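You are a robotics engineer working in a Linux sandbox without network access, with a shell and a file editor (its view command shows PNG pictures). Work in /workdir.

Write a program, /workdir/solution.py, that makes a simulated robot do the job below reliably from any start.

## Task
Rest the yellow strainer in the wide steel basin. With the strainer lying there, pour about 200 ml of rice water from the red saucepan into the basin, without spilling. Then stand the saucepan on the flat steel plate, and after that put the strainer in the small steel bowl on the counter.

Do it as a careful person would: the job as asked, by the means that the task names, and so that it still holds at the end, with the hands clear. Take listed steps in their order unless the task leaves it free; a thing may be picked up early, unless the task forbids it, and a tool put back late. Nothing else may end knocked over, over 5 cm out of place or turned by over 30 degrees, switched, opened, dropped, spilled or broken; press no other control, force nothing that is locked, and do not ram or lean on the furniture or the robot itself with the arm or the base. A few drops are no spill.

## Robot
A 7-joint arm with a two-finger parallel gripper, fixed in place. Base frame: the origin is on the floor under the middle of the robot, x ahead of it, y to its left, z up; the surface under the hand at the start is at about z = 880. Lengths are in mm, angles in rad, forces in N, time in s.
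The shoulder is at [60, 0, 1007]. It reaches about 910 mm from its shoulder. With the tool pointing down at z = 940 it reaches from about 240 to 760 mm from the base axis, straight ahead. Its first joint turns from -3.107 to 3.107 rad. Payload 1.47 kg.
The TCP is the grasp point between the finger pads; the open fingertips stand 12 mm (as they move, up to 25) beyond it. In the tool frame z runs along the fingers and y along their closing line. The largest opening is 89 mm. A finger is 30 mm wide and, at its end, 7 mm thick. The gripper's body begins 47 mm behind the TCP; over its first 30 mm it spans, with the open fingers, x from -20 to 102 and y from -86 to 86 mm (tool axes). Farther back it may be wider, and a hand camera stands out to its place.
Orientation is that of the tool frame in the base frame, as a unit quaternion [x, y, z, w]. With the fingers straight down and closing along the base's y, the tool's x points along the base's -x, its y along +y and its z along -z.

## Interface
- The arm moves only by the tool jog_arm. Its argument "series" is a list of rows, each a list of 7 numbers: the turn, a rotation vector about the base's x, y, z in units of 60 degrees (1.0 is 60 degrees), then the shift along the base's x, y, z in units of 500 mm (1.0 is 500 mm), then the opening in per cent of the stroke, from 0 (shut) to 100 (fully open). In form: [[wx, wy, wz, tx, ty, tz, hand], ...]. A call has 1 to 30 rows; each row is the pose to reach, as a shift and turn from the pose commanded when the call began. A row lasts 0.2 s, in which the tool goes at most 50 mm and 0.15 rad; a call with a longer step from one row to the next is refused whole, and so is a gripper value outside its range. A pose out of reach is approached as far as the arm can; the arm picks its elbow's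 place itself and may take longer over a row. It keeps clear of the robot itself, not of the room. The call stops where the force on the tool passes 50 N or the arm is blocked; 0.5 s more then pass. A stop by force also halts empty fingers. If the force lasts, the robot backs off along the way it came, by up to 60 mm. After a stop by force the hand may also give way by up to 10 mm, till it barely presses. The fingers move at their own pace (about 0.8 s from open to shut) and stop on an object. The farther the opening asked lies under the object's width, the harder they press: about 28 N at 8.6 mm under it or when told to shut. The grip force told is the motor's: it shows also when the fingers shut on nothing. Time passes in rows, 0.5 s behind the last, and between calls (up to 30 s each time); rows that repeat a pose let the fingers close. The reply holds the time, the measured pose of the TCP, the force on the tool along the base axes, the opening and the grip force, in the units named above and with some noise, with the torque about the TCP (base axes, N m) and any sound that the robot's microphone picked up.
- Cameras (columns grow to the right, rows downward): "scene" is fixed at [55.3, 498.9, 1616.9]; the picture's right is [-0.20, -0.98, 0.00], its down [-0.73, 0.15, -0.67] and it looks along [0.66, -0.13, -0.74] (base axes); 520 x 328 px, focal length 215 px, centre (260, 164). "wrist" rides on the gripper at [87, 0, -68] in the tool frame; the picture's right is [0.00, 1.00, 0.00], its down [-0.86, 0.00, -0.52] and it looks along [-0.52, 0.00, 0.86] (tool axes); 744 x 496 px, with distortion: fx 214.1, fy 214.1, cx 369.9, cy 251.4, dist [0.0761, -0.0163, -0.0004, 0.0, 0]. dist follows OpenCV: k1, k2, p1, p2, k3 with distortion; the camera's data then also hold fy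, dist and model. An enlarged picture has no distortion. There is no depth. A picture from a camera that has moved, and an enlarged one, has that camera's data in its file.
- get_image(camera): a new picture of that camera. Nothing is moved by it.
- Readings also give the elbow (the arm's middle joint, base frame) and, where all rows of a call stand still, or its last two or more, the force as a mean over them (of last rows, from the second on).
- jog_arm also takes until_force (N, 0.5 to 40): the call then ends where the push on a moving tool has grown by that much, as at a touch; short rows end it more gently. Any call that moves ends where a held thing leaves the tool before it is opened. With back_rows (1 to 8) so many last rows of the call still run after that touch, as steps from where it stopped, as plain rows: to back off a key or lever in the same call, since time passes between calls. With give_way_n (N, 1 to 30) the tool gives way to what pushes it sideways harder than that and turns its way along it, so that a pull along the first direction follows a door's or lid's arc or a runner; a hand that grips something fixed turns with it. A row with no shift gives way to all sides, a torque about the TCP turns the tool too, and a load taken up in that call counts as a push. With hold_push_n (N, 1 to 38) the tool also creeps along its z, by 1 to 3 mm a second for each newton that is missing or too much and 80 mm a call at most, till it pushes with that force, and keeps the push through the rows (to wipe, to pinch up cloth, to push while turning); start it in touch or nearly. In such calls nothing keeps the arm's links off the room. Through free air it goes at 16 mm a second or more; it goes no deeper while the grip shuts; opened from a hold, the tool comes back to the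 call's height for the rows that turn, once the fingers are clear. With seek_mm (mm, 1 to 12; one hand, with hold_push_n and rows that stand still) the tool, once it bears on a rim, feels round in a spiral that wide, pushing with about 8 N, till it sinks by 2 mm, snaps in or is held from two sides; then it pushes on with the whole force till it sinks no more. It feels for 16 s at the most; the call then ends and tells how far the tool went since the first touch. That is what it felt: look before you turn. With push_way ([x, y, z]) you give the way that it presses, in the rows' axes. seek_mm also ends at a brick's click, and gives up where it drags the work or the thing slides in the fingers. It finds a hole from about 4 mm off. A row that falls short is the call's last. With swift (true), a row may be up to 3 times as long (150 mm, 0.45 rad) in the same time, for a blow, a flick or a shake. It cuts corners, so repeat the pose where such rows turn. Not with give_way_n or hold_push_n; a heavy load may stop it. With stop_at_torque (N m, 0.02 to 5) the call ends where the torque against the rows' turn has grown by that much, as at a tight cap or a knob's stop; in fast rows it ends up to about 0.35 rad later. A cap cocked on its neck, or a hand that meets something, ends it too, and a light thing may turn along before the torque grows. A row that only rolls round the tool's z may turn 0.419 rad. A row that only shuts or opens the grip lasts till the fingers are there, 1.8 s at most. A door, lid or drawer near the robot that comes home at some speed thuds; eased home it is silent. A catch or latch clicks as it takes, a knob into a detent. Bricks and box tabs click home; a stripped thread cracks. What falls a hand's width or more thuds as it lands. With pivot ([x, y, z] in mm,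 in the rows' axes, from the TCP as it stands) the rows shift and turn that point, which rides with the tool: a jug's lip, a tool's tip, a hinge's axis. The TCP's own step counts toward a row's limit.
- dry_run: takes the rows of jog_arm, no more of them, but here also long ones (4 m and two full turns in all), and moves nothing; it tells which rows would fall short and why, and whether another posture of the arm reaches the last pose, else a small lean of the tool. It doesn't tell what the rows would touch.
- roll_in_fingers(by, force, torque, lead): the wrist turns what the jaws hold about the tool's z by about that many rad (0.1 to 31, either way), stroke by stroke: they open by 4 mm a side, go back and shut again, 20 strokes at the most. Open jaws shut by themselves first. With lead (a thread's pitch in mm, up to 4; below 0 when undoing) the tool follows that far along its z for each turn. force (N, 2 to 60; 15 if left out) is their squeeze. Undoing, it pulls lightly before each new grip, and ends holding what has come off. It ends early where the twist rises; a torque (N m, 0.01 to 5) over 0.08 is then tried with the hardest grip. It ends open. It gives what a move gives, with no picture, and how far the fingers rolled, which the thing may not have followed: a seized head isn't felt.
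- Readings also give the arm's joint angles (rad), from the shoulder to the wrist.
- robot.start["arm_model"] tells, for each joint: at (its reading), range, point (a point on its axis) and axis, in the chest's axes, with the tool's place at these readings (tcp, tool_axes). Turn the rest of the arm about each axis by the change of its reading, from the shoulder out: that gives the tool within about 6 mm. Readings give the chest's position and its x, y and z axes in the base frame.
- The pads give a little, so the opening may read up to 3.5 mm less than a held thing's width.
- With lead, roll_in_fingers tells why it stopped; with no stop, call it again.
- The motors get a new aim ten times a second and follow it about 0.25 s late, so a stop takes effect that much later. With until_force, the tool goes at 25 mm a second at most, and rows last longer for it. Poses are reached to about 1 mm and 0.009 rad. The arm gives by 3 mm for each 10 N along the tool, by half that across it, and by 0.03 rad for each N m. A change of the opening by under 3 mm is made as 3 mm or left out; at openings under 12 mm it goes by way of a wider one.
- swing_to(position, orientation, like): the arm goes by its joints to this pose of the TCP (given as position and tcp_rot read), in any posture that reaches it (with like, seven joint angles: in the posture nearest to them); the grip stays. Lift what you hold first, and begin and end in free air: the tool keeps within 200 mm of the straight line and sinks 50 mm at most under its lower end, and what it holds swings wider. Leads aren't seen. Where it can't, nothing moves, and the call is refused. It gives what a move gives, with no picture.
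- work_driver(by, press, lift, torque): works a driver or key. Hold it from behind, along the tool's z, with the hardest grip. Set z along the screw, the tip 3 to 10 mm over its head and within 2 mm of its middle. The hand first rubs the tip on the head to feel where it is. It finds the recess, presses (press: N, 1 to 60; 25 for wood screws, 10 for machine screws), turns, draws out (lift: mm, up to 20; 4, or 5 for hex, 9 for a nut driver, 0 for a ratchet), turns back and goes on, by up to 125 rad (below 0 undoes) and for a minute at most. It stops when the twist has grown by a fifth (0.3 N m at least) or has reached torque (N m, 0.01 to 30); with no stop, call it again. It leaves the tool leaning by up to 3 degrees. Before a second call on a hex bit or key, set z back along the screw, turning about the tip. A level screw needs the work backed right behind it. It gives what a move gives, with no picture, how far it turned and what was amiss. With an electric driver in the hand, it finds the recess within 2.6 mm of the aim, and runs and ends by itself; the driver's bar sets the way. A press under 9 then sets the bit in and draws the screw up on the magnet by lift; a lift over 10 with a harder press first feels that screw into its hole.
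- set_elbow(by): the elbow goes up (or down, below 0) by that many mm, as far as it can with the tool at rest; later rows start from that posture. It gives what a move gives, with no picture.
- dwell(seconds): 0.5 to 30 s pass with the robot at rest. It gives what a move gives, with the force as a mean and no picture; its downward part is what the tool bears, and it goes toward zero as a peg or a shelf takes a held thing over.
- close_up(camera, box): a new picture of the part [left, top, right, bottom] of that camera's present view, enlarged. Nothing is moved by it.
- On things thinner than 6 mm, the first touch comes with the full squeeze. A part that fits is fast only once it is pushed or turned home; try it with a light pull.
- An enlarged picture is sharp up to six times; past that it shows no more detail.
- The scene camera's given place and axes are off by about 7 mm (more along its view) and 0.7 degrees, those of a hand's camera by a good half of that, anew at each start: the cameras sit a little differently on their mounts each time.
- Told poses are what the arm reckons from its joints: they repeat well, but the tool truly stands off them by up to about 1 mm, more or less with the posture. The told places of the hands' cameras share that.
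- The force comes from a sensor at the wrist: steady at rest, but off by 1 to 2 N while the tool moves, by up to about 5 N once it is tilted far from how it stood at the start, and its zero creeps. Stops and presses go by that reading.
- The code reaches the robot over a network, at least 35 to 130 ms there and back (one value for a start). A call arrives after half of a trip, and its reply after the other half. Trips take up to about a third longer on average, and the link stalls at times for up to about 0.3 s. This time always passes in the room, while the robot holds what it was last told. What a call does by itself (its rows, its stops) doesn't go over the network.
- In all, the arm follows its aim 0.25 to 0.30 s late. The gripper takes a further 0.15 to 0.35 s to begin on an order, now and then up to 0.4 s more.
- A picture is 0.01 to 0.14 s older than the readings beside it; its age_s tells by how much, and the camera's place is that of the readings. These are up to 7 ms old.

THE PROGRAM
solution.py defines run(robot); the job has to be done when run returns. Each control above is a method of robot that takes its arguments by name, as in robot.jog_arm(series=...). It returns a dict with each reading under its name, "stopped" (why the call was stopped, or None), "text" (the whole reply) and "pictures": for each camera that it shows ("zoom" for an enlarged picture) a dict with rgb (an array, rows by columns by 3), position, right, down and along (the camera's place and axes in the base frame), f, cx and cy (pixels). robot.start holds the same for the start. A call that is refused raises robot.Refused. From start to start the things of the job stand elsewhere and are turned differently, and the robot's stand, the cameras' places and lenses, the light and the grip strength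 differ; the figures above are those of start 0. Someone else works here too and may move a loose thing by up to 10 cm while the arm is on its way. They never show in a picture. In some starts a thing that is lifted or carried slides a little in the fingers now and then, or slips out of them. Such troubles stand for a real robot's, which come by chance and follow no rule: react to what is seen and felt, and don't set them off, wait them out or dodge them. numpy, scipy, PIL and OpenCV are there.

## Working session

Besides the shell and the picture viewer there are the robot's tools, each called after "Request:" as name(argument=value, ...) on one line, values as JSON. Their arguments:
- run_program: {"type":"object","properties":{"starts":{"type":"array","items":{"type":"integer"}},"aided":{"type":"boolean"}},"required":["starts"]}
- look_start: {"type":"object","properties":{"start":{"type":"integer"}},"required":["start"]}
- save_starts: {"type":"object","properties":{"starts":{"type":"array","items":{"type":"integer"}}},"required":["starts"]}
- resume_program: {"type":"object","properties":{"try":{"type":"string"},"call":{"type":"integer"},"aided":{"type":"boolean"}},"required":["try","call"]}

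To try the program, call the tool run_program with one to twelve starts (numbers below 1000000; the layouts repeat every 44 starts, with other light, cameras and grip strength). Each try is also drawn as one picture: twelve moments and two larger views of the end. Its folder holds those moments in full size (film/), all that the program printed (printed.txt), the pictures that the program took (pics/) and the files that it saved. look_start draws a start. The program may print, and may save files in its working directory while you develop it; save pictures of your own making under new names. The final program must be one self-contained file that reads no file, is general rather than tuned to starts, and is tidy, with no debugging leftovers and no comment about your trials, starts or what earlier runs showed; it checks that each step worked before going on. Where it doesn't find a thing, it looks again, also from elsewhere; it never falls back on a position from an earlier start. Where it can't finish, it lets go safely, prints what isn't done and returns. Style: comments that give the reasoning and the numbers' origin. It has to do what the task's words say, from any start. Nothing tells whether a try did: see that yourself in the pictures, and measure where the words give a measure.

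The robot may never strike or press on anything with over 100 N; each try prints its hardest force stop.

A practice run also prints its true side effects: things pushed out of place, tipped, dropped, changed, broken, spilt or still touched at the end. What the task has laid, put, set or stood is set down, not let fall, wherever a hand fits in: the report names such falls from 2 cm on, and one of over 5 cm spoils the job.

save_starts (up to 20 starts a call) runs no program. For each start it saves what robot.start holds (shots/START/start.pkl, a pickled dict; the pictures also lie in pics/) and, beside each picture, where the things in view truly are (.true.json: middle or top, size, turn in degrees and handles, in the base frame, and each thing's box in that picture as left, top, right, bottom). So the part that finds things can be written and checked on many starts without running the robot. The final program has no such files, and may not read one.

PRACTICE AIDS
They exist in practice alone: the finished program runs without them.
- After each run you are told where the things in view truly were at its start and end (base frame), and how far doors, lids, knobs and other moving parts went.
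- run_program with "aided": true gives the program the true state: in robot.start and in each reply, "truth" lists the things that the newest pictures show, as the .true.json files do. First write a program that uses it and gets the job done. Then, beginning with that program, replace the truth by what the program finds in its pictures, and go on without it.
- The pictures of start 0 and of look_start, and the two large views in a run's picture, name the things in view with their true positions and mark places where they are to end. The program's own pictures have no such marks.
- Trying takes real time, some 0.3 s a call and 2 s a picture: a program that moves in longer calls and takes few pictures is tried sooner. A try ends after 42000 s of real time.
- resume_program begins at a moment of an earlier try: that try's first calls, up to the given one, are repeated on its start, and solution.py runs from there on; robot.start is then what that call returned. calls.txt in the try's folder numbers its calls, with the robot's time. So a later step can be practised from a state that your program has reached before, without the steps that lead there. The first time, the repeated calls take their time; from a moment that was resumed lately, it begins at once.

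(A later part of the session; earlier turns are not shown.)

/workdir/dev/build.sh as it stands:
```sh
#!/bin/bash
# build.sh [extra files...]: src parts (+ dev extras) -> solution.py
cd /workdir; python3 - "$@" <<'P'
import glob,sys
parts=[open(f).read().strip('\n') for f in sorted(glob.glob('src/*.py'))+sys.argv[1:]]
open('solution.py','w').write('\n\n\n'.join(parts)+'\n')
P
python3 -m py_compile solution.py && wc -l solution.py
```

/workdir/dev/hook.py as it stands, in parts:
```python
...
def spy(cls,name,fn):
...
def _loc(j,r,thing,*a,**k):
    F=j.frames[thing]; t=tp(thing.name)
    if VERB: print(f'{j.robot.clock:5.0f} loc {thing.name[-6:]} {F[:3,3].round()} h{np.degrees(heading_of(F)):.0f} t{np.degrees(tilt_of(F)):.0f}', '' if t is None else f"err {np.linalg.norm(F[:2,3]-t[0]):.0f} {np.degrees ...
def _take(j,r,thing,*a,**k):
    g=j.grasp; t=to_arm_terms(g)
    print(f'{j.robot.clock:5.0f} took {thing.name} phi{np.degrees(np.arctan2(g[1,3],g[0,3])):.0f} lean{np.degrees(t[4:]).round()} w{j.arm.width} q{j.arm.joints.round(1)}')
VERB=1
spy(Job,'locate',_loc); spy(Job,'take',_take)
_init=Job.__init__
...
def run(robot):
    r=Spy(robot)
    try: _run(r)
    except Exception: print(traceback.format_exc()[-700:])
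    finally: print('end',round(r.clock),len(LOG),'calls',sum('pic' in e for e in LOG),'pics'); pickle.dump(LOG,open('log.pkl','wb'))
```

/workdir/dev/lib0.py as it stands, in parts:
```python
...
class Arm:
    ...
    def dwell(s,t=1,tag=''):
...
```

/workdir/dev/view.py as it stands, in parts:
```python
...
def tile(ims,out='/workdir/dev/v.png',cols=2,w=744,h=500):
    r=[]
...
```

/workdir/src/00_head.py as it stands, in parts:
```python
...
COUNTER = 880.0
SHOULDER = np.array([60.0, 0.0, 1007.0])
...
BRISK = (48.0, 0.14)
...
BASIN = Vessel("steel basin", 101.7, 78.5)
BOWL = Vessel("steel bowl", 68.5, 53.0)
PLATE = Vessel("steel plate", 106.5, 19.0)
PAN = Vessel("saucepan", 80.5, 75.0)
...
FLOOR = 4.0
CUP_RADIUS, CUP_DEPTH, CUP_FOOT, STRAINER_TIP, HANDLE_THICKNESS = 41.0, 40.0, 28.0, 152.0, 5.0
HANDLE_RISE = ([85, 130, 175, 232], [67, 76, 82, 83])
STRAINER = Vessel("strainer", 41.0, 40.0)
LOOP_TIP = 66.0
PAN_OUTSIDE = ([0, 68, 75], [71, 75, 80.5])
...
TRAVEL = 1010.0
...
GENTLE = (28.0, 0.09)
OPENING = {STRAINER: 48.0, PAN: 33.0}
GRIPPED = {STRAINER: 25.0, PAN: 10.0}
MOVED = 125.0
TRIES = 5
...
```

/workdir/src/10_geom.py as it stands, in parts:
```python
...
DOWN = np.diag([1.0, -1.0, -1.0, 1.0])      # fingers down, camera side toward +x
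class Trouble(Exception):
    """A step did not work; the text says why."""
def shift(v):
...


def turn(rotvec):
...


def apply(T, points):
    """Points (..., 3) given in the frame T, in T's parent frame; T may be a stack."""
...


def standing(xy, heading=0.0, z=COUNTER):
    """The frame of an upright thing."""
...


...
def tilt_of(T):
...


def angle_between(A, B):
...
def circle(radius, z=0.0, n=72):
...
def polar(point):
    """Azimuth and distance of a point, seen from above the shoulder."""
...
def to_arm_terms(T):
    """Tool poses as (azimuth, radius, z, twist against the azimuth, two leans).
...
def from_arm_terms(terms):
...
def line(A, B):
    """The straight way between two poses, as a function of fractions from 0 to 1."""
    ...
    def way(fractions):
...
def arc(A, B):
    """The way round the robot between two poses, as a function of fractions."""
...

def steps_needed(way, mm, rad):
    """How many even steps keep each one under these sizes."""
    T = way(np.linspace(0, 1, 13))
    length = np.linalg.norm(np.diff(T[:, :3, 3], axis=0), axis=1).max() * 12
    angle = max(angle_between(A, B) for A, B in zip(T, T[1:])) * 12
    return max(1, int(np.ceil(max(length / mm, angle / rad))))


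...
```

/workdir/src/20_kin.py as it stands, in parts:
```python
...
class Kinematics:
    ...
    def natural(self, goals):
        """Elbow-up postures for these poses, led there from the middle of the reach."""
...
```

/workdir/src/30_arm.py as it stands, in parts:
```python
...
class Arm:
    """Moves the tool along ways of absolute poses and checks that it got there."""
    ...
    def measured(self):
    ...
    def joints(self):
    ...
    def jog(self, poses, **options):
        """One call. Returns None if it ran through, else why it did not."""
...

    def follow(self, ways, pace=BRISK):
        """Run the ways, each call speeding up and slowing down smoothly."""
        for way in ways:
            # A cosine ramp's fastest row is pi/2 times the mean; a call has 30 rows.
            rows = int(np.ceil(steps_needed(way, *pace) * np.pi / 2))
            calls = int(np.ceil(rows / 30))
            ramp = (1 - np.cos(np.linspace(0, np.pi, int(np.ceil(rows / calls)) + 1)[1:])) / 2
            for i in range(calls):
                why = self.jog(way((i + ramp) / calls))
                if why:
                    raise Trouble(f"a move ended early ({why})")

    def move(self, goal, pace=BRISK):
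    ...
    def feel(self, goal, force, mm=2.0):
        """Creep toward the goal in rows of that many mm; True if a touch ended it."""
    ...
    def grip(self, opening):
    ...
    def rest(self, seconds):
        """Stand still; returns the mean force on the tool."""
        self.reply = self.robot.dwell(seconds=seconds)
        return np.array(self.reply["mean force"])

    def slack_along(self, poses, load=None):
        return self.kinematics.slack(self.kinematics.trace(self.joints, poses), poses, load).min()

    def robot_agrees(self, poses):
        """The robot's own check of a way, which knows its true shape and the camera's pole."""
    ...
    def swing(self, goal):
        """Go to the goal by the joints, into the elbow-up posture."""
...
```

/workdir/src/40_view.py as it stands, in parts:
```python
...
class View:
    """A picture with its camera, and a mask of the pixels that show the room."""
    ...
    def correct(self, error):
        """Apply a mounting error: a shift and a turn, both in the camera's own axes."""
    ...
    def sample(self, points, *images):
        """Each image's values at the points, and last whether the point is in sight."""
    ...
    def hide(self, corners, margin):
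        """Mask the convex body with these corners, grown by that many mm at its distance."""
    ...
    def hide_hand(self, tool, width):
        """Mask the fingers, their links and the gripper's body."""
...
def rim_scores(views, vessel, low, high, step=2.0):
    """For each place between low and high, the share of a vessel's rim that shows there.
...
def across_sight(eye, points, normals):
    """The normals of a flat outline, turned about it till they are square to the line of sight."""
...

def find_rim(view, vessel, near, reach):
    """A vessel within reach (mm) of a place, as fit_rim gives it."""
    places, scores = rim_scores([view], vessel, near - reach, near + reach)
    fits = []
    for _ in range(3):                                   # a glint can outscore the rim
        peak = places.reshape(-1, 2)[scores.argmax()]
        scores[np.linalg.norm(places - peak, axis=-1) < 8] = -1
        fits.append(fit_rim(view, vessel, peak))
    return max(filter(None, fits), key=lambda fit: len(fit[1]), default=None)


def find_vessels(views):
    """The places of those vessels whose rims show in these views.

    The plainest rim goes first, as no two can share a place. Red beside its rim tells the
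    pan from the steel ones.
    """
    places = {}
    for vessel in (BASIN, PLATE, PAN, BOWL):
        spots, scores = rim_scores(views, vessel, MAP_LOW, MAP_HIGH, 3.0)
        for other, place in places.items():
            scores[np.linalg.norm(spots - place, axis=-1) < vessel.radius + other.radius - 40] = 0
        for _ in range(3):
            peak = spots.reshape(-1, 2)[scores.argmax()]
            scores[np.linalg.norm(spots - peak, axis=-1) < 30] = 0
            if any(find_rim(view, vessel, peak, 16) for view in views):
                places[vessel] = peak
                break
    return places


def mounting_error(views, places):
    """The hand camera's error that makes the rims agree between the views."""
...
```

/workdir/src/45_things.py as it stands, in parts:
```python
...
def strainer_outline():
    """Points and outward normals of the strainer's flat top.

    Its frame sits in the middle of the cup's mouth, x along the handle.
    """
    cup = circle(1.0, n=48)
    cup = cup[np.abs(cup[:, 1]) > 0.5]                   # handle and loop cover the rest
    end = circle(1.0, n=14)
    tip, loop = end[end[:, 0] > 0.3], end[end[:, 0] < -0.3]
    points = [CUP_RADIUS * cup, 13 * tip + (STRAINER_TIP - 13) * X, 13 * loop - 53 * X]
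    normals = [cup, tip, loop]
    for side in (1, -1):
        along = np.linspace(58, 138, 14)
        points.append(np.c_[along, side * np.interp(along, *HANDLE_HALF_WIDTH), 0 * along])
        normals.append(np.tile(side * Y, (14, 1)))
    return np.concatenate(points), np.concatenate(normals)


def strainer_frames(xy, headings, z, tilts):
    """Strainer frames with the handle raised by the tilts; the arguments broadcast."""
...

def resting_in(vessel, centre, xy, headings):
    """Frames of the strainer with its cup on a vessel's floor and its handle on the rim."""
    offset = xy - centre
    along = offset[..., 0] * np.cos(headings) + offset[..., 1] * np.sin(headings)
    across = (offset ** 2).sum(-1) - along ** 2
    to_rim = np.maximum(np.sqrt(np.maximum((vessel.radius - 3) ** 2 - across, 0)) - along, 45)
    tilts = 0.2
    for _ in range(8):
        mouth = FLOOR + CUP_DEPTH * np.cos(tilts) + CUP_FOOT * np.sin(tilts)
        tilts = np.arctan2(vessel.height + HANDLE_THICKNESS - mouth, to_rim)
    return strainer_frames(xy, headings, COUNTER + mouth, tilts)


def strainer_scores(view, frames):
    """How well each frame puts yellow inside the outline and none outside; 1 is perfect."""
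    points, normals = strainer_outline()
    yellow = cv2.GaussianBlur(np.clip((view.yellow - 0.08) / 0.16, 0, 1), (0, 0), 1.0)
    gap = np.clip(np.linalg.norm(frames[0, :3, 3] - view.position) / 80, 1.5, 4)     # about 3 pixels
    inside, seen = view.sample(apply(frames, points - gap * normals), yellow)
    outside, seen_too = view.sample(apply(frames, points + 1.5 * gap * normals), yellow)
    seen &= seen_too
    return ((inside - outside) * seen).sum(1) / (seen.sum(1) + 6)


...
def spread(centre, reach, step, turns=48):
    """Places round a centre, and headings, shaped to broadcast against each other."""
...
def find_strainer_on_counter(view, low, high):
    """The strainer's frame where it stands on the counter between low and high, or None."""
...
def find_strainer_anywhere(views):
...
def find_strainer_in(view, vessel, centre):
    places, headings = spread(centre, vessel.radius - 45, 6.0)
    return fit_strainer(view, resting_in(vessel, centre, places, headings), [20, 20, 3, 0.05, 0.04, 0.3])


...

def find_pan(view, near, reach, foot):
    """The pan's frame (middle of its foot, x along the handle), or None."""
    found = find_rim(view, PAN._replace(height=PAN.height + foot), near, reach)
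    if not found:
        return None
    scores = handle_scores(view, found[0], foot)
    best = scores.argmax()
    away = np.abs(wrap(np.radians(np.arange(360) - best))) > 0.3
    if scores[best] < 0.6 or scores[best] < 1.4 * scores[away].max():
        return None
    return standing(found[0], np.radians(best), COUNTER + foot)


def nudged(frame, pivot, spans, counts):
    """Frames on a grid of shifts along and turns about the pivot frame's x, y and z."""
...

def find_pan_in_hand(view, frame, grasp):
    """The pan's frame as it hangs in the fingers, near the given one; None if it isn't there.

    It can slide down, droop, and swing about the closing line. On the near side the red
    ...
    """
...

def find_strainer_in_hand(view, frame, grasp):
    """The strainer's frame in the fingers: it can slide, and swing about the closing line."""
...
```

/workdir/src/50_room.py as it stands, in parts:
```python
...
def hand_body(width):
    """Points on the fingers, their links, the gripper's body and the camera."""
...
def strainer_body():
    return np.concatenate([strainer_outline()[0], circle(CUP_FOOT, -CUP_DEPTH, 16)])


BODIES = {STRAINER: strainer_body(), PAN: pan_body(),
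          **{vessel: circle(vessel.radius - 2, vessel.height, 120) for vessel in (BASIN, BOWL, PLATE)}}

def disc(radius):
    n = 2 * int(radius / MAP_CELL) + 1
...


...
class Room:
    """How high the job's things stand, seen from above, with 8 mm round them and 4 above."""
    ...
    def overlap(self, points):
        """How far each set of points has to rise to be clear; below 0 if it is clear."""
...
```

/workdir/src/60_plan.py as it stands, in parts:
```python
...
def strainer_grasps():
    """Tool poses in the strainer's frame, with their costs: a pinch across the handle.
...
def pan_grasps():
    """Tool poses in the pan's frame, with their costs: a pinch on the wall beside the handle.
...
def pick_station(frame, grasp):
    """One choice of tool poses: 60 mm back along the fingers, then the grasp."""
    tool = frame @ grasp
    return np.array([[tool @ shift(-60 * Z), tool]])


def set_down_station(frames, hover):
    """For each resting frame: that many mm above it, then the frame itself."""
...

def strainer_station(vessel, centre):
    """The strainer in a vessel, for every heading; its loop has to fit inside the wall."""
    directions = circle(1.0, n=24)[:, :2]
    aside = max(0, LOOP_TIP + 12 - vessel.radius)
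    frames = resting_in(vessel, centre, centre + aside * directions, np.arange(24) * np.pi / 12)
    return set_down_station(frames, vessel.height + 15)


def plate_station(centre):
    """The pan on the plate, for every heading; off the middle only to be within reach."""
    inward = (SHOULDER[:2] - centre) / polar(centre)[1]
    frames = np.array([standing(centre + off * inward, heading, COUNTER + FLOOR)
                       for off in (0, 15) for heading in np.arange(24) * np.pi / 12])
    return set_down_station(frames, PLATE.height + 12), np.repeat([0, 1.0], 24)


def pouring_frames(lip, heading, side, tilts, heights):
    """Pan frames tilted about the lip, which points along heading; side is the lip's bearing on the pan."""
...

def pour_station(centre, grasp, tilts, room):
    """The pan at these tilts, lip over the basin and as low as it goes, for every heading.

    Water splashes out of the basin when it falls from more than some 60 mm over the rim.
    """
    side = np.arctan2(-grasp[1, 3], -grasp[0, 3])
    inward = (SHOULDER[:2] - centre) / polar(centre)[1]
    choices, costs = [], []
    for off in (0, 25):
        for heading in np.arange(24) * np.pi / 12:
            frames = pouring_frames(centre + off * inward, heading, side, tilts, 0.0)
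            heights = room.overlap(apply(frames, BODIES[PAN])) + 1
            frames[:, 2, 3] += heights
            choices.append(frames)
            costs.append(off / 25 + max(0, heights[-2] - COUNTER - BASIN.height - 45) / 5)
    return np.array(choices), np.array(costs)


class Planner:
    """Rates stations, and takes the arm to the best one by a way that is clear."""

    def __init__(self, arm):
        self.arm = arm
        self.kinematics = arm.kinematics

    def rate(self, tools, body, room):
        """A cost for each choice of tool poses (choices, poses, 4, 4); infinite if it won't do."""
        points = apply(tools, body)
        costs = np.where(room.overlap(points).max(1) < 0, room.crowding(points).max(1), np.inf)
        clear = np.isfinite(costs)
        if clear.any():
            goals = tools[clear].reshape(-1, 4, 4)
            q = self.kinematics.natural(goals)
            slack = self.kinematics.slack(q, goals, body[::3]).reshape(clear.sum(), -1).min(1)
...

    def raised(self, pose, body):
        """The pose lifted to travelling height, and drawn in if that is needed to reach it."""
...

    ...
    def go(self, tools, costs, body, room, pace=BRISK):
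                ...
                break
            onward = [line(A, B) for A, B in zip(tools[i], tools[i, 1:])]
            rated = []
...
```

```bash
cd /workdir; python3 - <<'E'
p='/workdir/src/45_things.py'; s=open(p).read()
a=s.index('def resting_in'); b=s.index('def strainer_scores')
s=s[:a]+'''def resting_in(vessel, centre, xy, headings):
    """Frames of the strainer lying in a vessel.

    Its cup is on the floor and its handle on the rim, unless the loop reaches the rim
    too: then it hangs level.
    """
    offset = xy - centre
    along = offset[..., 0] * np.cos(headings) + offset[..., 1] * np.sin(headings)
    half_chord = np.sqrt(np.maximum((vessel.radius - 3) ** 2 - (offset ** 2).sum(-1) + along ** 2, 0))
    rim, tilts = vessel.height + HANDLE_THICKNESS, 0.2
    for _ in range(8):
        mouth = FLOOR + STRAINER.height * np.cos(tilts) + CUP_FOOT * np.sin(tilts)
        tilts = np.arctan2(np.maximum(rim - mouth, 0), np.maximum(half_chord - along, 45))
    hangs = (half_chord + along < LOOP_TIP - 2) & (rim > mouth)
    return strainer_frames(xy, headings, COUNTER + np.where(hangs, rim, mouth), np.where(hangs, 0, tilts))


'''+s[b:]
s=s.replace("CUP_RADIUS","STRAINER.radius").replace("CUP_DEPTH","STRAINER.height")
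a=s.index('def find_pan_in_hand'); b=s.index('def find_strainer_in_hand')
s=s[:a]+'''def pan_scores(view, frames, gap):
    """How well each frame fits the pan seen from close by: about 2 if it does, 0 if not.

    On the near side the red wall shows between lip and foot. Elsewhere the lip is faint,
    but greener than whatever lies behind it.
    """
    red = cv2.GaussianBlur(view.red, (0, 0), 1.0)
    eye = apply(np.linalg.inv(frames[len(frames) // 2]), view.position)
    normals = circle(1.0, n=90)
    near = normals[normals @ eye > PAN.radius + 8]

    def rise(normals, radius, z, gap, full):
        """The mean rise of redness outward across a circle, as a share of a full step."""
        points = radius * normals + z * Z
        across = gap * across_sight(eye, points, normals)
        inside, seen = view.sample(apply(frames, points - across), red)
        outside, seen_too = view.sample(apply(frames, points + across), red)
        seen &= seen_too
        return (np.tanh((outside - inside) / full) * seen).sum(1) / (seen.sum(1) + 3)

    lip = PAN.radius, PAN.height - 0.6
    return (rise(near, *lip, gap, 0.4) + 2 * rise(normals, *lip, gap, 0.04)
            - rise(near, PAN_OUTSIDE[1][0], 0, gap + 1, 0.25))


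def find_pan_in_hand(view, frame, grasp):
    """The pan's frame in the fingers: it can slide down, droop, and swing about the closing line."""
    pivot = shift(grasp[:3, 3]) @ turn(np.arctan2(grasp[1, 3], grasp[0, 3]) * Z)
    spans = np.outer([3, 0, 14, 0.24, 0.14, 0], [-1, 1])
    frame = frame @ shift(-9 * Z)
    for gap, shrink in ((2.5, 1), (1.8, 0.3), (1.2, 0.12), (1.2, 0.05)):
        frames = nudged(frame, pivot, shrink * spans, [3, 1, 11, 9, 9, 1])
        scores = pan_scores(view, frames, gap)
        frame = frames[scores.argmax()]
    return frame if scores.max() > 1 else None


'''+s[b:]
s+='''

def presence(view, thing, frame):
    """How plainly a thing shows within 3 mm of this frame: 0 not at all, about 1 plainly.

    None if too little of that place is in sight to tell.
    """
    frames = nudged(frame, np.eye(4), [(-3, 3)] * 2 + [(0, 0)] * 4, [5, 5, 1, 1, 1, 1])
    if thing is PAN:
        return pan_scores(view, frames, 2.5).max() / 2
    if thing is STRAINER:
        return strainer_scores(view, frames).max()
    normals = circle(1.0, n=120)
    inside, seen = view.sample(apply(frames, (thing.radius - 2) * normals + thing.height * Z), view.light)
    outside, seen_too = view.sample(apply(frames, (thing.radius + 2) * normals + thing.height * Z), view.light)
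    seen &= seen_too
    if seen.sum(1).min() < 12:
        return None
    return ((np.tanh((inside - outside) / 0.3) * seen).sum(1) / seen.sum(1)).max()
'''
open(p,'w').write(s)

p='/workdir/src/40_view.py'; s=open(p).read()
s=s.replace('''def find_rim(view, vessel, near, reach):
    """A vessel within reach (mm) of a place, as fit_rim gives it."""
    places, scores = rim_scores([view], vessel, near - reach, near + reach)
''','''def rule_out(places, scores, vessel, others):
    """No two vessels share a place; a round floor inside a bigger one isn't a rim."""
    for other, place in others.items():
        scores[np.linalg.norm(places - place, axis=-1) < vessel.radius + other.radius - 60] = -1


def find_rim(view, vessel, near, reach, others=None):
    """A vessel within reach (mm) of a place, as fit_rim gives it."""
    places, scores = rim_scores([view], vessel, near - reach, near + reach)
    rule_out(places, scores, vessel, others or {})
''')
s=s.replace('''        for other, place in places.items():
            scores[np.linalg.norm(spots - place, axis=-1) < vessel.radius + other.radius - 40] = 0
''','''        rule_out(spots, scores, vessel, places)
''').replace('''    The plainest rim goes first, as no two can share a place. Red beside its rim tells the
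    pan from the steel ones.
''','''    The plainest rim goes first, and rules its place out for the rest.
''').replace("< 30] = 0","< 30] = -1")
open(p,'w').write(s)

p='/workdir/src/50_room.py'; s=open(p).read()
s=s.replace("-CUP_DEPTH","-STRAINER.height"); open(p,'w').write(s)

p='/workdir/src/60_plan.py'; s=open(p).read()
s=s.replace('''    """One choice of tool poses: 60 mm back along the fingers, then the grasp."""
    tool = frame @ grasp
    return np.array([[tool @ shift(-60 * Z), tool]])''','''    """Tool poses: 60 mm back along the fingers, the grasp, and lifted a little."""
    tool = frame @ grasp
    return np.array([tool @ shift(-60 * Z), tool, shift(25 * Z) @ tool])''')
a=s.index('def strainer_station'); b=s.index('def plate_station')
s=s[:a]+'''def strainer_station(vessel, centre):
    """The strainer in a vessel, for every heading.

    In the basin the cup goes in the middle. The bowl is so narrow that the loop meets
    the rim: 9 mm more that way lays it on the rim safely, with the cup hanging inside.
    """
    aside = -9 if vessel.radius < LOOP_TIP + 10 else 0
    frames = resting_in(vessel, centre, centre + circle(aside, n=24)[:, :2], np.arange(24) * np.pi / 12)
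    return set_down_station(frames, COUNTER + vessel.height + STRAINER.height + 20 - frames[0, 2, 3])


'''+s[b:]
s=s.replace("PLATE.height + 12)","PLATE.height + 20)")
a=s.index('def pour_station'); b=s.index('class Planner')
s=s[:a]+'''def pour_station(centre, grasp, tilts, room):
    """The pan at these tilts, with its lip over the basin's middle, for every heading.

    It comes in high, is weighed well clear of the rim, and pours from as low as it can go,
    since water that falls far splashes out.
    """
    side = np.arctan2(-grasp[1, 3], -grasp[0, 3])
    inward = (SHOULDER[:2] - centre) / polar(centre)[1]
    choices, costs = [], []
    for off in (0, 25):
        for heading in np.arange(24) * np.pi / 12:
            frames = pouring_frames(centre + off * inward, heading, side, tilts, 0.0)
            heights = room.overlap(apply(frames, BODIES[PAN])) + np.r_[30, 16, np.full(len(tilts) - 2, 3)]
            frames[:, 2, 3] += heights
            choices.append(frames)
            costs.append(off / 25 + max(0, heights[-2] - COUNTER - BASIN.height - 50) / 5)
    return np.array(choices), np.array(costs)


def water_kept(tilts):
    """How many ml the pan keeps at each tilt: what lies lower than its lip."""
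    radius, floor, (lip_radius, lip_height) = PAN_INSIDE
    x = np.linspace(-radius, radius, 201)
    depth = np.maximum(0, lip_height - floor - np.outer(np.tan(tilts), lip_radius - x))
    return depth @ (2 * np.sqrt(radius ** 2 - x ** 2)) * (x[1] - x[0]) / 1000


def tilt_keeping(ml):
    tilts = np.radians(np.arange(80, 0, -1.0))
    return np.interp(ml, water_kept(tilts), tilts)


'''+s[b:]
a=s.index('    def raised'); b=s.index('    def go(')
s=s[:a]+'''    def way_up(self, pose, body):
        """Poses from this one to travelling height: straight up while in reach, then inward."""
        terms = np.tile(to_arm_terms(pose), (2, 7, 1))
        rise = max(0, TRAVEL - apply(pose, body)[:, 2].min())
        terms[0, :, 2] += np.linspace(rise, 0, 7)
        terms[1, :, 2] += rise
        terms[1, :, 1] -= 25 * np.arange(7)
        poses = from_arm_terms(terms.reshape(-1, 6))
        slack = self.kinematics.slack(self.kinematics.natural(poses), poses, body[::3])
        up, inward = np.minimum(slack, 0.25).reshape(2, 7).argmax(1)
        return [pose, poses[up], poses[7 + inward]]

    def routes(self, goal, body):
        """Lists of ways to the goal: up, round the robot directly or by a middle radius, down."""
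        begin = self.arm.pose
        if np.linalg.norm(goal[:3, 3] - begin[:3, 3]) < 30 and angle_between(begin, goal) < 0.3:
            yield [line(begin, goal)]
        up, down = self.way_up(begin, body), self.way_up(goal, body)[::-1]
        for radius in (None, 450, 380, 530):
            terms = to_arm_terms(np.array([up[-1], down[0]]))
            terms[:, 1] = radius or terms[:, 1]
            poses = [*up, *from_arm_terms(terms), *down]
            yield [arc(A, B) for A, B in zip(poses, poses[1:])
                   if not np.allclose(A, B, atol=0.01)] or [line(begin, goal)]

'''+s[b:]
s=s.replace("onward = [line(A, B) for A, B in zip(tools[i], tools[i, 1:])]","onward = [line(A, B) for A, B in zip(tools[i], tools[i, 1:])]")
open(p,'w').write(s)
p='/workdir/src/00_head.py'; s=open(p).read()
s=s.replace("CUP_RADIUS, CUP_DEPTH, CUP_FOOT, STRAINER_TIP, HANDLE_THICKNESS = 41.0, 40.0, 28.0, 152.0, 5.0","CUP_FOOT, STRAINER_TIP, HANDLE_THICKNESS = 28.0, 152.0, 5.0")
s+='''PAN_INSIDE = (71.5, 3.0, (76.0, 73.0))
EMPTY_PAN = 3.5
WANTED = 200.0
NEWTON_PER_ML = 0.00981
WEIGHING_TILT = np.radians(14)
'''
open(p,'w').write(s)
E
cat > src/65_eyes.py <<'E'
# ---------------------------------------------------------------- keeping track of the things

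class Worker:
    """The arm, its hand camera, and what is known of the things."""

    def __init__(self, robot):
        self.robot = robot
        self.arm = Arm(robot)
        self.planner = Planner(self.arm)
        self.frames = {}             # where each thing stands that is not in the hand
        self.held = None             # the thing in the hand, and
        self.grasp = None            # the tool's pose in that thing's frame
        self.camera_error = np.zeros(6)
        self.first_picture, self.first_pose = robot.start["pictures"]["wrist"], self.arm.pose
        self.mount = apply(np.linalg.inv(self.first_pose), self.first_picture["position"])
        along = np.asarray(self.first_picture["along"]) @ self.first_pose[:3, :3]
        self.nadir = np.arctan2(-along[0], along[2])     # the lean that points the camera down

    def place(self, thing):
        return self.frames[thing][:2, 3]

    def distance(self, thing, other):
        return np.linalg.norm(self.place(thing) - self.place(other))

    def room(self, *without):
        return Room({thing: frame for thing, frame in self.frames.items() if thing not in without})

    def body(self, thing, grasp):
        """Points of the hand and of the thing in it, if any, in the tool frame."""
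        if thing is None:
            return hand_body(self.arm.opening)
        return np.concatenate([hand_body(OPENING[thing]), apply(np.linalg.inv(grasp), BODIES[thing])])

    def go(self, tools, costs=0.0, without=()):
        """Take the hand to the best of a station's choices, and return that choice."""
        body = self.body(self.held, self.grasp)
        costs = costs + self.planner.rate(tools, body, self.room(*without))
        return tools[self.planner.go(tools, costs, body, self.room(), GENTLE if self.held is PAN else BRISK)]

    # ---- pictures

    def view_of(self, picture, tool):
        view = View(picture)
        view.correct(self.camera_error)
        view.hide_hand(tool, self.arm.width)
        return view

    def hide_held(self, view, tool):
        if self.held:
            frame, points = tool @ np.linalg.inv(self.grasp), BODIES[self.held]
            handle = points[:, 0] > self.held.radius - 1
            view.hide(apply(frame, points[~handle][::3]), 5)
            view.hide(apply(frame, points[handle]), 5)
        return view

    def glance(self):
        """A new picture of the room. It also shows how the held thing sits in the fingers."""
        tool = self.arm.measured()
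        view = self.view_of(self.robot.get_image(camera="wrist")["pictures"]["wrist"], tool)
        if self.held:
            if self.arm.width < GRIPPED[self.held] / 4:
                raise Trouble(f"the {self.held.name} slipped out")
            believed = tool @ np.linalg.inv(self.grasp)
            seen = (find_pan_in_hand if self.held is PAN else find_strainer_in_hand)(view, believed, self.grasp)
            # Smaller changes than these are within what the fits themselves are off.
            if seen is not None and displacement(self.held, believed, seen) > (3 if self.held is PAN else 12):
                self.grasp = np.linalg.inv(seen) @ tool
        return self.hide_held(view, tool)

    def camera_above(self, azimuth, radius, z, lean):
        """The tool pose that puts the camera there, leaning outward by that much."""
        T = turn(azimuth * Z) @ turn(-lean * Y) @ DOWN
        T[:3, 3] = [SHOULDER[0] + radius * np.cos(azimuth), SHOULDER[1] + radius * np.sin(azimuth), z]
        return T @ shift(-self.mount)

    # ---- finding the things

    def unfold(self):
        """Swing from wherever the arm is into the elbow-up posture, high over the counter."""
        azimuth = polar(self.arm.pose[:3, 3])[0]
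        for radius, z in ((450, 1400), (400, 1350), (500, 1320), (380, 1450)):
            if self.arm.swing(self.camera_above(azimuth, radius, z, self.nadir)):
                return
        raise Trouble("the arm finds no way into its working posture")

    def survey(self):
        """Find all five things from high up, and calibrate the camera on their rims."""
        self.unfold()
        self.camera_error, views = np.zeros(6), []
        # Four views take in all that the arm can reach; a second round looks from elsewhere.
        for azimuths, radius in (((-0.8, -0.15, 0.5, 1.15), 450), ((-1.1, -0.45, 0.2, 0.85, 1.5), 560)):
            for azimuth in azimuths[::1 if polar(self.arm.pose[:3, 3])[0] < 0.2 else -1]:
                self.arm.follow([arc(self.arm.pose, self.camera_above(azimuth, radius, 1420, self.nadir))])
                views.append(self.glance())
            places = find_vessels(views)
            self.frames = {vessel: standing(xy) for vessel, xy in places.items()}
            self.frames[STRAINER] = find_strainer_anywhere(views)
            missing = [thing.name for thing in BODIES if self.frames.get(thing) is None]
            if not missing:
                views.append(self.view_of(self.first_picture, self.first_pose))
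                self.camera_error = mounting_error(views, places)
                return
        raise Trouble("not found: " + ", ".join(missing))

    def viewpoints(self, xy):
        """Tool poses from which to look at a place, and how poor each one's view is."""
        azimuth, radius = polar(xy)
        sideways = np.array([0, -90, 90, -180, 180]) / radius
        if self.held is PAN:                             # it stays level, so only the twist is free
            options = np.stack(np.meshgrid(
                azimuth + sideways, radius - np.array([-30, 50, 130, 210, 290]),
                TRAVEL + self.grasp[2, 3] + np.array([10, 70]), np.arange(-5, 6) * 0.5,
                *to_arm_terms(self.grasp)[4:]), -1).reshape(-1, 6)
            tools = from_arm_terms(options[options[:, 1] > 280])
        else:
            tools = np.array([self.camera_above(azimuth + aside, near, 1280,
                                                self.nadir - 0.2 + np.arctan2(radius - near, 340))
                              for aside in sideways
                              for near in np.clip(radius - np.array([30, -60, 120]), 380, 680)])
        # Any picture serves as a template for what the hand and its load hide.
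        template = self.hide_held(self.view_of(self.first_picture, self.first_pose), self.first_pose)
        rings = np.concatenate([circle(60, n=12), circle(110, n=24), circle(170, n=12)])
        rings += np.r_[xy, COUNTER + 50]
        seen = template.sample(apply(self.first_pose @ np.linalg.inv(tools), rings))[0]
        rays = rings - apply(tools, self.mount[None])
        steep = rays[..., 2] ** 2 / (rays ** 2).sum(-1)
        twisting = np.abs(to_arm_terms(tools)[:, 3] - to_arm_terms(self.arm.pose)[3])
        return tools, 10 * (1 - (seen * steep).mean(1)) + 0.2 * twisting

    def recognise(self, view, thing):
        """The frame of a thing that is within MOVED of where it was, or None."""
        near = self.place(thing)
        if thing is STRAINER:
            return self.recognise_strainer(view, near)
        others = {other: self.place(other) for other in self.frames
                  if other not in (thing, STRAINER) and self.distance(thing, other) > 60}
        if thing is PAN:
            return find_pan(view, near, MOVED, others, FLOOR if self.distance(PAN, PLATE) < 60 else 0.0)
        found = find_rim(view, thing, near, MOVED, others)
        return found and standing(found[0])

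    def recognise_strainer(self, view, near):
        """It lies in a vessel or stands on the counter; where its cup is tells which."""
        vessels = [vessel for vessel in self.frames if vessel is not STRAINER]
        for vessel in sorted(vessels, key=lambda vessel: self.distance(STRAINER, vessel)):
            if self.distance(STRAINER, vessel) < MOVED + vessel.radius:
                frame = self.recognise(view, vessel)
                if frame is not None:
                    self.frames[vessel] = frame
                    frame = find_strainer_in(view, vessel, self.place(vessel))
                if frame is not None:
                    return frame
        frame = find_strainer_on_counter(view, near - MOVED - 200, near + MOVED + 200)
        if frame is not None and all(np.linalg.norm(frame[:2, 3] - self.place(vessel)) > vessel.radius
                                     for vessel in vessels):
            return frame
        return None

    def locate(self, thing):
        """Look at a thing from close by, and again from elsewhere till it is found."""
        tools, costs = self.viewpoints(self.place(thing))
        for _ in range(4):
            pose = self.go(tools[:, None], costs)[0]
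            frame = self.recognise(self.glance(), thing)
            if frame is not None:
                self.frames[thing] = frame
                return
            costs = costs + 5 * (np.linalg.norm(tools[:, :3, 3] - pose[:3, 3], axis=1) < 80)
        raise Trouble(f"the {thing.name} is not to be seen")

    def approach(self, thing, station):
        """Find a thing and go to its station; returns the tool poses chosen there.

        A last glance tells whether the thing was moved meanwhile, or the load has slid.
        """
        doubted = None
        self.locate(thing)
        for _ in range(TRIES):
            tools, grasp = self.go(*station()), self.grasp
            shows = presence(self.glance(), thing, self.frames[thing])
            confirmed = doubted is not None and displacement(thing, doubted, self.frames[thing]) < 6
            if shows is not None and shows < 0.45 and not confirmed:
                doubted = self.frames[thing]
                self.locate(thing)
            elif grasp is self.grasp:
                return tools
        raise Trouble(f"things won't keep still by the {thing.name}")
E
cat > src/70_job.py <<'E'
# ---------------------------------------------------------------- the job

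class Job(Worker):
    """The steps. Each can be begun again after trouble, and checks its own result."""

    def __init__(self, robot):
        super().__init__(robot)
        self.water = USUAL_FILL      # ml in the pan
        self.poured = 0.0            # ml in the basin

    # ---- taking and setting down

    def rate_grasps(self, thing, grasps, stations):
        """Pick poses and their costs, counting the best way to serve each later station."""
        picks = np.array([pick_station(self.frames[thing], grasp) for grasp, _ in grasps])
        costs = self.planner.rate(picks, hand_body(OPENING[thing]), self.room(thing))
        for i, (grasp, cost) in enumerate(grasps):
            costs[i] += cost
            for station in stations:
                if np.isfinite(costs[i]):
                    tools, extra, without = station(grasp)
                    rated = self.planner.rate(tools, self.body(thing, grasp), self.room(thing, *without))
                    costs[i] += (rated + extra).min()
        return picks, costs, [thing]

    def take(self, thing, grasps, stations):
        """Grasp a thing in a way that suits the later stations, and lift it; returns its weight."""
        arm = self.arm
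        arm.grip(OPENING[thing])
        hover, tool, lifted = self.approach(thing, lambda: self.rate_grasps(thing, grasps, stations))
        unloaded = arm.weigh(0.5)
        if not arm.feel(tool, 6, mm=5):
            arm.grip(0)
            arm.rest(0.5)
            if abs(arm.width - GRIPPED[thing]) < 6:
                self.held, self.grasp = thing, np.linalg.inv(self.frames.pop(thing)) @ tool
                arm.move(lifted, CREEP)
                weight = arm.weigh(0.5) - unloaded
                self.glance()
                return weight
            arm.grip(OPENING[thing])
        arm.move(hover, GENTLE)
        raise Trouble(f"the fingers missed the {thing.name}")

    def set_down(self, tool, force):
        """Lower what is held till it bears, open, and draw the hand back."""
        arm = self.arm
        if arm.feel(shift(12 * Z) @ tool, force + 1.5, mm=5):
            raise Trouble(f"the {self.held.name} met something on the way down")
        arm.feel(shift(-12 * Z) @ tool, force, mm=1.5)
        self.release()

    def release(self):
        arm = self.arm
        self.frames[self.held] = arm.pose @ np.linalg.inv(self.grasp)
        arm.grip(OPENING[self.held])
        arm.rest(0.5)
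        self.held = self.grasp = None
        arm.move(arm.pose @ shift(-60 * Z), GENTLE)

    # ---- the strainer

    def strainer_lies_in(self, vessel):
        return (self.distance(STRAINER, vessel) < vessel.radius - 35
                and self.frames[STRAINER][2, 3] < COUNTER + vessel.height + 12)

    def lay_strainer(self, vessel, shun=np.zeros(2)):
        """Move the strainer into a vessel, its handle turned away from the direction shun."""
        def station(grasp):
            frames = strainer_station(vessel, self.place(vessel))
            return frames @ grasp, 3 * np.maximum(0, 0.5 + frames[:, 0, :2, 0] @ shun), [vessel]

        if self.held is not STRAINER:
            self.take(STRAINER, strainer_grasps(), [station])
        self.set_down(self.approach(vessel, lambda: station(self.grasp))[1], 1.5)
        self.locate(STRAINER)
        if not self.strainer_lies_in(vessel):
            raise Trouble(f"the strainer does not lie in the {vessel.name}")

    def rest_strainer_in_basin(self):
        """The strainer's handle has to point away from where the pan will come from."""
        if self.held is None:
            self.locate(PAN)
            grasps = pan_grasps()
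            grasp = grasps[self.rate_grasps(PAN, grasps, [self.pouring, self.on_plate])[1].argmin()][0]
            tools, costs, without = self.pouring(grasp)
            costs = costs + self.planner.rate(tools, self.body(PAN, grasp), self.room(PAN, *without))
            side = tools[costs.argmin(), 0, :2, 3] - self.place(BASIN)
            self.pan_side = side / np.linalg.norm(side)
        self.lay_strainer(BASIN, self.pan_side)

    def put_strainer_in_bowl(self):
        self.lay_strainer(BOWL)

    # ---- the pan

    def tilts(self):
        """Level, the tilt for weighing, and on to somewhat more than the pour will need."""
        most = tilt_keeping(self.water + self.poured - WANTED - 50)
        return np.r_[0, np.linspace(WEIGHING_TILT, most, 5)]

    def pouring(self, grasp):
        frames, costs = pour_station(self.place(BASIN), grasp, self.tilts(), self.room(PAN))
        return frames @ grasp, costs, [BASIN]

    def on_plate(self, grasp):
        frames, costs = plate_station(self.place(PLATE))
        return frames @ grasp, costs, [PLATE]

    def take_pan(self, stations):
        if self.held is not PAN:
            self.water = (self.take(PAN, pan_grasps(), stations) - EMPTY_PAN) / NEWTON_PER_ML

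    def pour(self):
        """Tip, tilt back and weigh; first well short of the amount, then the rest.

        The force sensor's error changes with the tool's tilt, so all weighings are made
        in one pose. Each tip also tells how full the pan really is.
        """
        arm = self.arm
        self.take_pan([self.pouring, self.on_plate])
        tools, tilts = self.approach(BASIN, lambda: self.pouring(self.grasp)), self.tilts()

        def tilt(begin, end, rate, hold=0):
            """From one tilt to another at that many degrees a second, after a hold in seconds."""
            rows = int(np.ceil(np.degrees(abs(end - begin)) / rate / ROW))
            angles = np.r_[np.full(round(hold / ROW), begin), np.linspace(begin, end, rows + 1)[1:]]
            arm.run(through(tools, np.interp(angles, tilts, np.arange(len(tilts)))))

        tilt(0, WEIGHING_TILT, 8)
        weight = arm.weigh(2)
        for _ in range(TRIES):
            missing = WANTED - self.poured
            if missing < 12:
                break
            first = max(WEIGHING_TILT, tilt_keeping(self.water) - np.radians(3))
            last = min(tilts[-1], tilt_keeping(self.water - (missing - 45 if missing > 100 else missing)))
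            tilt(WEIGHING_TILT, first, 9)
            tilt(first, last, 3)
            tilt(last, WEIGHING_TILT, 12, hold=1.6)
            before, weight = weight, arm.weigh(2)
            self.poured += (before - weight) / NEWTON_PER_ML
            print(f"  tip {np.degrees(last):.1f} water {self.water:.0f} -> kept {water_kept([last])[0]:.0f} poured {self.poured:.0f}")
            self.water = water_kept([last])[0]
        tilt(WEIGHING_TILT, 0, 8)
        if self.poured < WANTED - 25:
            raise Trouble(f"only {self.poured:.0f} ml are poured")

    def stand_pan_on_plate(self):
        self.take_pan([self.on_plate])
        self.set_down(self.approach(PLATE, lambda: self.on_plate(self.grasp))[1], 4)
        self.locate(PAN)
        if self.distance(PAN, PLATE) > 28:
            raise Trouble("the saucepan does not stand on the plate")

    # ---- trouble

    def recover(self):
        """Get back to a state from which a step can begin."""
        arm = self.arm
        arm.rest(1)
        if self.held and arm.width < GRIPPED[self.held] / 4:
            self.frames[self.held] = arm.pose @ np.linalg.inv(self.grasp)
            self.held = self.grasp = None

    def attempt(self, step):
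        for tries_left in reversed(range(TRIES)):
            try:
                return step()
            except Trouble as trouble:
                print("  TROUBLE", trouble)
                self.recover()
                if not tries_left:
                    raise


def run(robot):
    job = Job(robot)
    for step in (job.survey, job.rest_strainer_in_basin, job.pour, job.stand_pan_on_plate, job.put_strainer_in_bowl):
        job.attempt(step)
E
python3 - <<'E'
p='/workdir/src/45_things.py'; s=open(p).read()
s=s.replace("def find_pan(view, near, reach, foot):","def find_pan(view, near, reach, others, foot):").replace("PAN.height + foot), near, reach)","PAN.height + foot), near, reach, others)")
s=s.replace("spread(centre, vessel.radius - 45, 6.0)","spread(centre, vessel.radius - 45, 5.0)")
open(p,'w').write(s)
p='/workdir/src/50_room.py'; s=open(p).read()
s=s.replace("def disc(","""def displacement(thing, A, B):
    \"\"\"How far the farthest point of a thing moves from one frame to the other.\"\"\"
    return np.linalg.norm(apply(A, BODIES[thing]) - apply(B, BODIES[thing]), axis=1).max()


def disc(""")
open(p,'w').write(s)
p='/workdir/src/10_geom.py'; s=open(p).read()
s=s.replace("def steps_needed","""def through(knots, places):
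    \"\"\"Poses on the straight ways between the knots; a place of 1.5 is halfway from the second to the third.\"\"\"
    legs = np.minimum(places.astype(int), len(knots) - 2)
    return np.concatenate([line(knots[i], knots[i + 1])([place - i]) for i, place in zip(legs, places)])


def steps_needed""")
open(p,'w').write(s)
p='/workdir/src/30_arm.py'; s=open(p).read()
s=s.replace('''    def follow(self''','''    def run(self, poses):
        """One row for each pose, in as many calls as that takes."""
        for i in range(0, len(poses), 30):
            why = self.jog(poses[i:i + 30])
            if why:
                raise Trouble(f"a move ended early ({why})")

    def follow(self''')
s=s.replace('''                why = self.jog(way((i + ramp) / calls))
                if why:
                    raise Trouble(f"a move ended early ({why})")
''','''                self.run(way((i + ramp) / calls))
''')
s=s.replace('''        """Stand still; returns the mean force on the tool."""
        self.reply = self.robot.dwell(seconds=seconds)
        return np.array(self.reply["mean force"])
''','''        self.reply = self.robot.dwell(seconds=seconds)

    def weigh(self, seconds):
        """Stand still; returns the mean downward force on the tool."""
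        self.rest(seconds)
        return -self.reply["mean force"][2]
''')
open(p,'w').write(s)
p='/workdir/src/70_job.py'; s=open(p).read()
s=s.replace("np.r_[np.full(round(hold / ROW), begin), np.linspace(begin, end, rows + 1)[1:]]\n            arm.run(","np.r_[np.full(round(hold / ROW), begin), np.linspace(begin, end, max(rows, 1) + 1)[1:]]\n            arm.run(")
open(p,'w').write(s)
p='/workdir/src/00_head.py'; s=open(p).read()
s+="ROW = 0.2\nUSUAL_FILL = 480.0\nCREEP = (8.0, 0.05)\n"
open(p,'w').write(s)
p='/workdir/dev/hook.py'; s=open(p).read()
s=s.replace("spy(Job,'locate',_loc)","""_pres=presence
def presence(v,t,f):
    r=_pres(v,t,f); PRES.append(t.name.split()[-1][:3]+('-' if r is None else f'{r:.1f}')); return r
PRES=[]
_gl=Worker.glance
def _g(s):
    g=s.grasp; r=_gl(s)
    if g is not s.grasp:
        d=g@np.linalg.inv(s.grasp); m=displacement(s.held,np.eye(4),d)
        if m>6: print(f'{s.robot.clock:5.0f} slid {s.held.name} {(g[:3,3]-s.grasp[:3,3]).round()} {np.degrees(tilt_of(d)):.0f}deg')
    return r
Worker.glance=_g
spy(Job,'locate',_loc)""").replace("'pics');","'pics',*PRES);")
s=s.replace("    if VERB: print(","    bad=t is not None and np.linalg.norm(F[:2,3]-t[0])>5\n    if VERB or bad: print(").replace("VERB=1","VERB=0").replace("w{j.arm.width} q{j.arm.joints.round(1)}","w{j.arm.width} {r:.2f}N g{j.arm.reply[\"grasp_force\"]}")
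open(p,'w').write(s)
E
dev/build.sh dev/hook.py
```

```text
1496 solution.py
```

Request:
run_program(starts=[0,1,2,3], aided=true)

```text
start 0: the program ran to its end; ended at 245 s after 149 calls; force stops 0; side effects: none; picture: runs/018_start0/film.png
truly, at the start (base frame, mm): strainer middle [392.0, -404.0, 900.0], turned 110.0 degrees; steel basin middle [420.0, -96.0, 919.0], turned 165.0 degrees; saucepan middle [742.0, 85.0, 922.0], turned -15.0 degrees; steel plate middle [533.0, 353.0, 890.0], turned 82.0 degrees; steel bowl middle [664.0, -235.0, 906.0], turned -175.0 degrees
truly, at the end (base frame, mm): strainer middle [666.0, -205.0, 917.0], turned 91.0 degrees; steel basin middle [420.0, -96.0, 919.0], turned 165.0 degrees; saucepan middle [536.0, 277.0, 926.0], turned -87.0 degrees; steel plate middle [533.0, 353.0, 890.0], turned 82.0 degrees; steel bowl middle [664.0, -235.0, 906.0], turned -175.0 degrees; steel tumbler middle [785.0, -285.0, 928.0], turned -90.0 degrees; spray button middle [810.0, -435.0, 1039.0], slid to -0.0 (shut 0.0, open 6.0); spray head middle [810.0, -435.0, 957.0], turned -90.0 degrees; teaspoon middle [580.0, -475.0, 887.0], turned 7.0 degrees; spray bottle middle [810.0, -435.0, 947.0], turned -90.0 degrees; funnel middle [915.0, -200.0, 921.0], turned -50.0 degrees; jar lid middle [980.0, -305.0, 982.0], turned -90.0 degrees; comb middle [600.0, -545.0, 882.0], turned -4.0 degrees
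truly, parts that move: top drawer unit drawer slides from 0 (shut) to 475 (open) mm: 0 at the start, 0 to 0 on the way, 0 at the end; second drawer unit drawer slides from 0 (shut) to 475 (open) mm: 0 at the start, 0 to 0 on the way, 0 at the end; kitchen scale tare button slides from 0 (shut) to 2 (open) mm: -0 at the start, -0 to -0 on the way, -0 at the end; spray button slides from 0 (shut) to 6 (open) mm: -0 at the start, -0 to -0 on the way, -0 at the end
   45 took strainer phi0 lean[-0.  0.] w25.2 0.33N g27.8
   93 took saucepan phi-115 lean[-11.   0.] w10.4 8.36N g28.3
  115 slid saucepan [ 1.  1. -5.] 1deg
  tip 34.6 water 495 -> kept 340 poured 122
  tip 39.6 water 340 -> kept 263 poured 186
  tip 40.7 water 263 -> kept 248 poured 251
  168 slid saucepan [ 0.  0. -4.] 1deg
  176 slid saucepan [ 1.  1. -5.] 2deg
  213 took strainer phi0 lean[ -0. -35.] w25.2 0.19N g27.8
  227 slid strainer [ 1.  1. -2.] 4deg
end 245 128 calls 28 pics str0.9 bas1.0 sau1.3 bas1.0 bas1.0 pla1.0 pla1.0 str0.9 bow1.0 bow1.0

start 1: the program ran to its end; ended at 103 s after 79 calls; force stops 0; side effects: strainer is still touched; picture: runs/018_start1/film.png
truly, at the start (base frame, mm): strainer middle [520.0, -71.0, 900.0], turned -47.0 degrees; steel basin middle [378.0, 160.0, 919.0], turned -66.0 degrees; saucepan middle [361.0, 541.0, 922.0], turned 53.0 degrees; steel plate middle [232.0, 761.0, 890.0], turned -116.0 degrees; steel bowl middle [496.0, 374.0, 906.0], turned -27.0 degrees
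truly, at the end (base frame, mm): strainer middle [414.0, 224.0, 949.0], turned 60.0 degrees; steel basin middle [378.0, 160.0, 919.0], turned -66.0 degrees; saucepan middle [361.0, 541.0, 922.0], turned 53.0 degrees; steel plate middle [232.0, 761.0, 890.0], turned -116.0 degrees; steel bowl middle [496.0, 374.0, 906.0], turned -27.0 degrees; teaspoon middle [781.0, 110.0, 887.0], turned 52.0 degrees
truly, parts that move: top drawer unit drawer slides from 0 (shut) to 475 (open) mm: 0 at the start, 0 to 0 on the way, 0 at the end
   48 took strainer phi0 lean[ 0. -0.] w25.3 -0.08N g27.5
  TROUBLE the strainer met something on the way down
  TROUBLE the strainer met something on the way down
  TROUBLE the strainer met something on the way down
  TROUBLE the strainer met something on the way down
  TROUBLE the strainer met something on the way down
(r)
         ~~~~^^^
  File "solution.py", line 1426, in run
    job.attempt(step)
    ~~~~~~~~~~~^^^^^^
  File "solution.py", line 1415, in attempt
    return step()
  File "solution.py", line 1336, in rest_strainer_in_basin
    self.lay_strainer(BASIN, self.pan_side)
    ~~~~~~~~~~~~~~~~~^^^^^^^^^^^^^^^^^^^^^^
  File "solution.py", line 1321, in lay_strainer
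    self.set_down(self.approach(vessel, lambda: station(self.grasp))[1], 1.5)
    ~~~~~~~~~~~~~^^^^^^^^^^^^^^^^^^^^^^^^^^^^^^^^^^^^^^^^^^^^^^^^^^^^^^^^^^^^
  File "solution.py", line 1295, in set_down
    raise Trouble(f"the {self.held.name} met something on the way down")
<run_path>.Trouble: the strainer met something on the way down

end 103 66 calls 18 pics str0.7 bas- bas- bas- bas- bas-

start 2: the program ran to its end; ended at 244 s after 146 calls; force stops 0; side effects: none; picture: runs/018_start2/film.png
truly, at the start (base frame, mm): strainer middle [637.0, 150.0, 900.0], turned 29.0 degrees; steel basin middle [428.0, 241.0, 919.0], turned 22.0 degrees; saucepan middle [297.0, 443.0, 922.0], turned 41.0 degrees; steel plate middle [140.0, 701.0, 890.0], turned -78.0 degrees; steel bowl middle [568.0, 420.0, 906.0], turned -32.0 degrees
truly, at the end (base frame, mm): strainer middle [538.0, 436.0, 917.0], turned 150.0 degrees; steel basin middle [428.0, 241.0, 919.0], turned 22.0 degrees; saucepan middle [67.0, 719.0, 926.0], turned 165.0 degrees; steel plate middle [140.0, 701.0, 890.0], turned -78.0 degrees; steel bowl middle [568.0, 420.0, 906.0], turned -32.0 degrees; steel tumbler middle [792.0, 389.0, 928.0], turned -45.0 degrees; spray head middle [916.0, 301.0, 957.0], turned -45.0 degrees; funnel middle [824.0, 541.0, 921.0], turned -5.0 degrees
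truly, parts that move: dial turns from 0 (shut) to 355 (open) degrees: 0 at the start, 0 to 0 on the way, 0 at the end; kitchen scale tare button slides from 0 (shut) to 2 (open) mm: -0 at the start, -0 to -0 on the way, -0 at the end
   47 took strainer phi-0 lean[ -0. -20.] w25.2 0.56N g27.7
   92 took saucepan phi90 lean[-11.  -1.] w10.9 8.67N g27.7
  tip 32.9 water 527 -> kept 372 poured 57
  tip 38.6 water 372 -> kept 277 poured 202
  169 slid saucepan [-0. -2. -3.] 2deg
  212 took strainer phi0 lean[ 0. -0.] w25.2 0.48N g27.7
end 244 126 calls 27 pics str0.8 bas- sau1.2 bas0.9 bas0.9 pla0.9 pla0.9 str0.7 bow-

start 3: the program ran to its end; ended at 261 s after 153 calls; force stops 0; side effects: none; picture: runs/018_start3/film.png
truly, at the start (base frame, mm): strainer middle [391.0, -540.0, 900.0], turned -100.0 degrees; steel basin middle [567.0, -248.0, 919.0], turned 68.0 degrees; saucepan middle [431.0, 60.0, 922.0], turned -164.0 degrees; steel plate middle [375.0, 452.0, 890.0], turned -156.0 degrees; steel bowl middle [809.0, -10.0, 906.0], turned -167.0 degrees
truly, at the end (base frame, mm): strainer middle [784.0, -35.0, 917.0], turned -135.0 degrees; steel basin middle [567.0, -248.0, 919.0], turned 68.0 degrees; saucepan middle [353.0, 378.0, 926.0], turned -104.0 degrees; steel plate middle [375.0, 452.0, 890.0], turned -156.0 degrees; steel bowl middle [809.0, -10.0, 906.0], turned -167.0 degrees; steel tumbler middle [835.0, -285.0, 928.0], turned -90.0 degrees; funnel middle [965.0, -200.0, 921.0], turned -50.0 degrees
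truly, parts that move: ceramic hot plate heat dial turns from 210 (shut) to 0 (open) degrees: 210 at the start, 210 to 210 on the way, 210 at the end; top drawer unit drawer slides from 0 (shut) to 475 (open) mm: 0 at the start, 0 to 0 on the way, 0 at the end; dial turns from 0 (shut) to 355 (open) degrees: 0 at the start, 0 to 0 on the way, 0 at the end; second drawer unit drawer slides from 0 (shut) to 475 (open) mm: 0 at the start, 0 to 0 on the way, 0 at the end; kitchen scale tare button slides from 0 (shut) to 2 (open) mm: -0 at the start, -0 to -0 on the way, -0 at the end; spray button slides from 0 (shut) to 6 (open) mm: -0 at the start, -0 to -0 on the way, -0 at the end
   57 took strainer phi0 lean[ -0. -35.] w25.2 0.32N g27.6
  111 took saucepan phi-90 lean[-11.   0.] w10.8 8.88N g27.3
  tip 31.8 water 548 -> kept 393 poured 49
  tip 37.2 water 393 -> kept 298 poured 174
  tip 37.2 water 298 -> kept 298 poured 203
  198 loc ucepan [378. 458. 884.] h-57 t0 err 9 47 t0
  222 slid strainer [-2.  0.  0.] 9deg
  222 took strainer phi-0 lean[ 0. -9.] w25.2 0.28N g28.0
end 261 132 calls 28 pics str-0.0 str0.8 bas- sau1.3 bas1.0 pla1.0 pla1.0 str0.8 bow1.0
```

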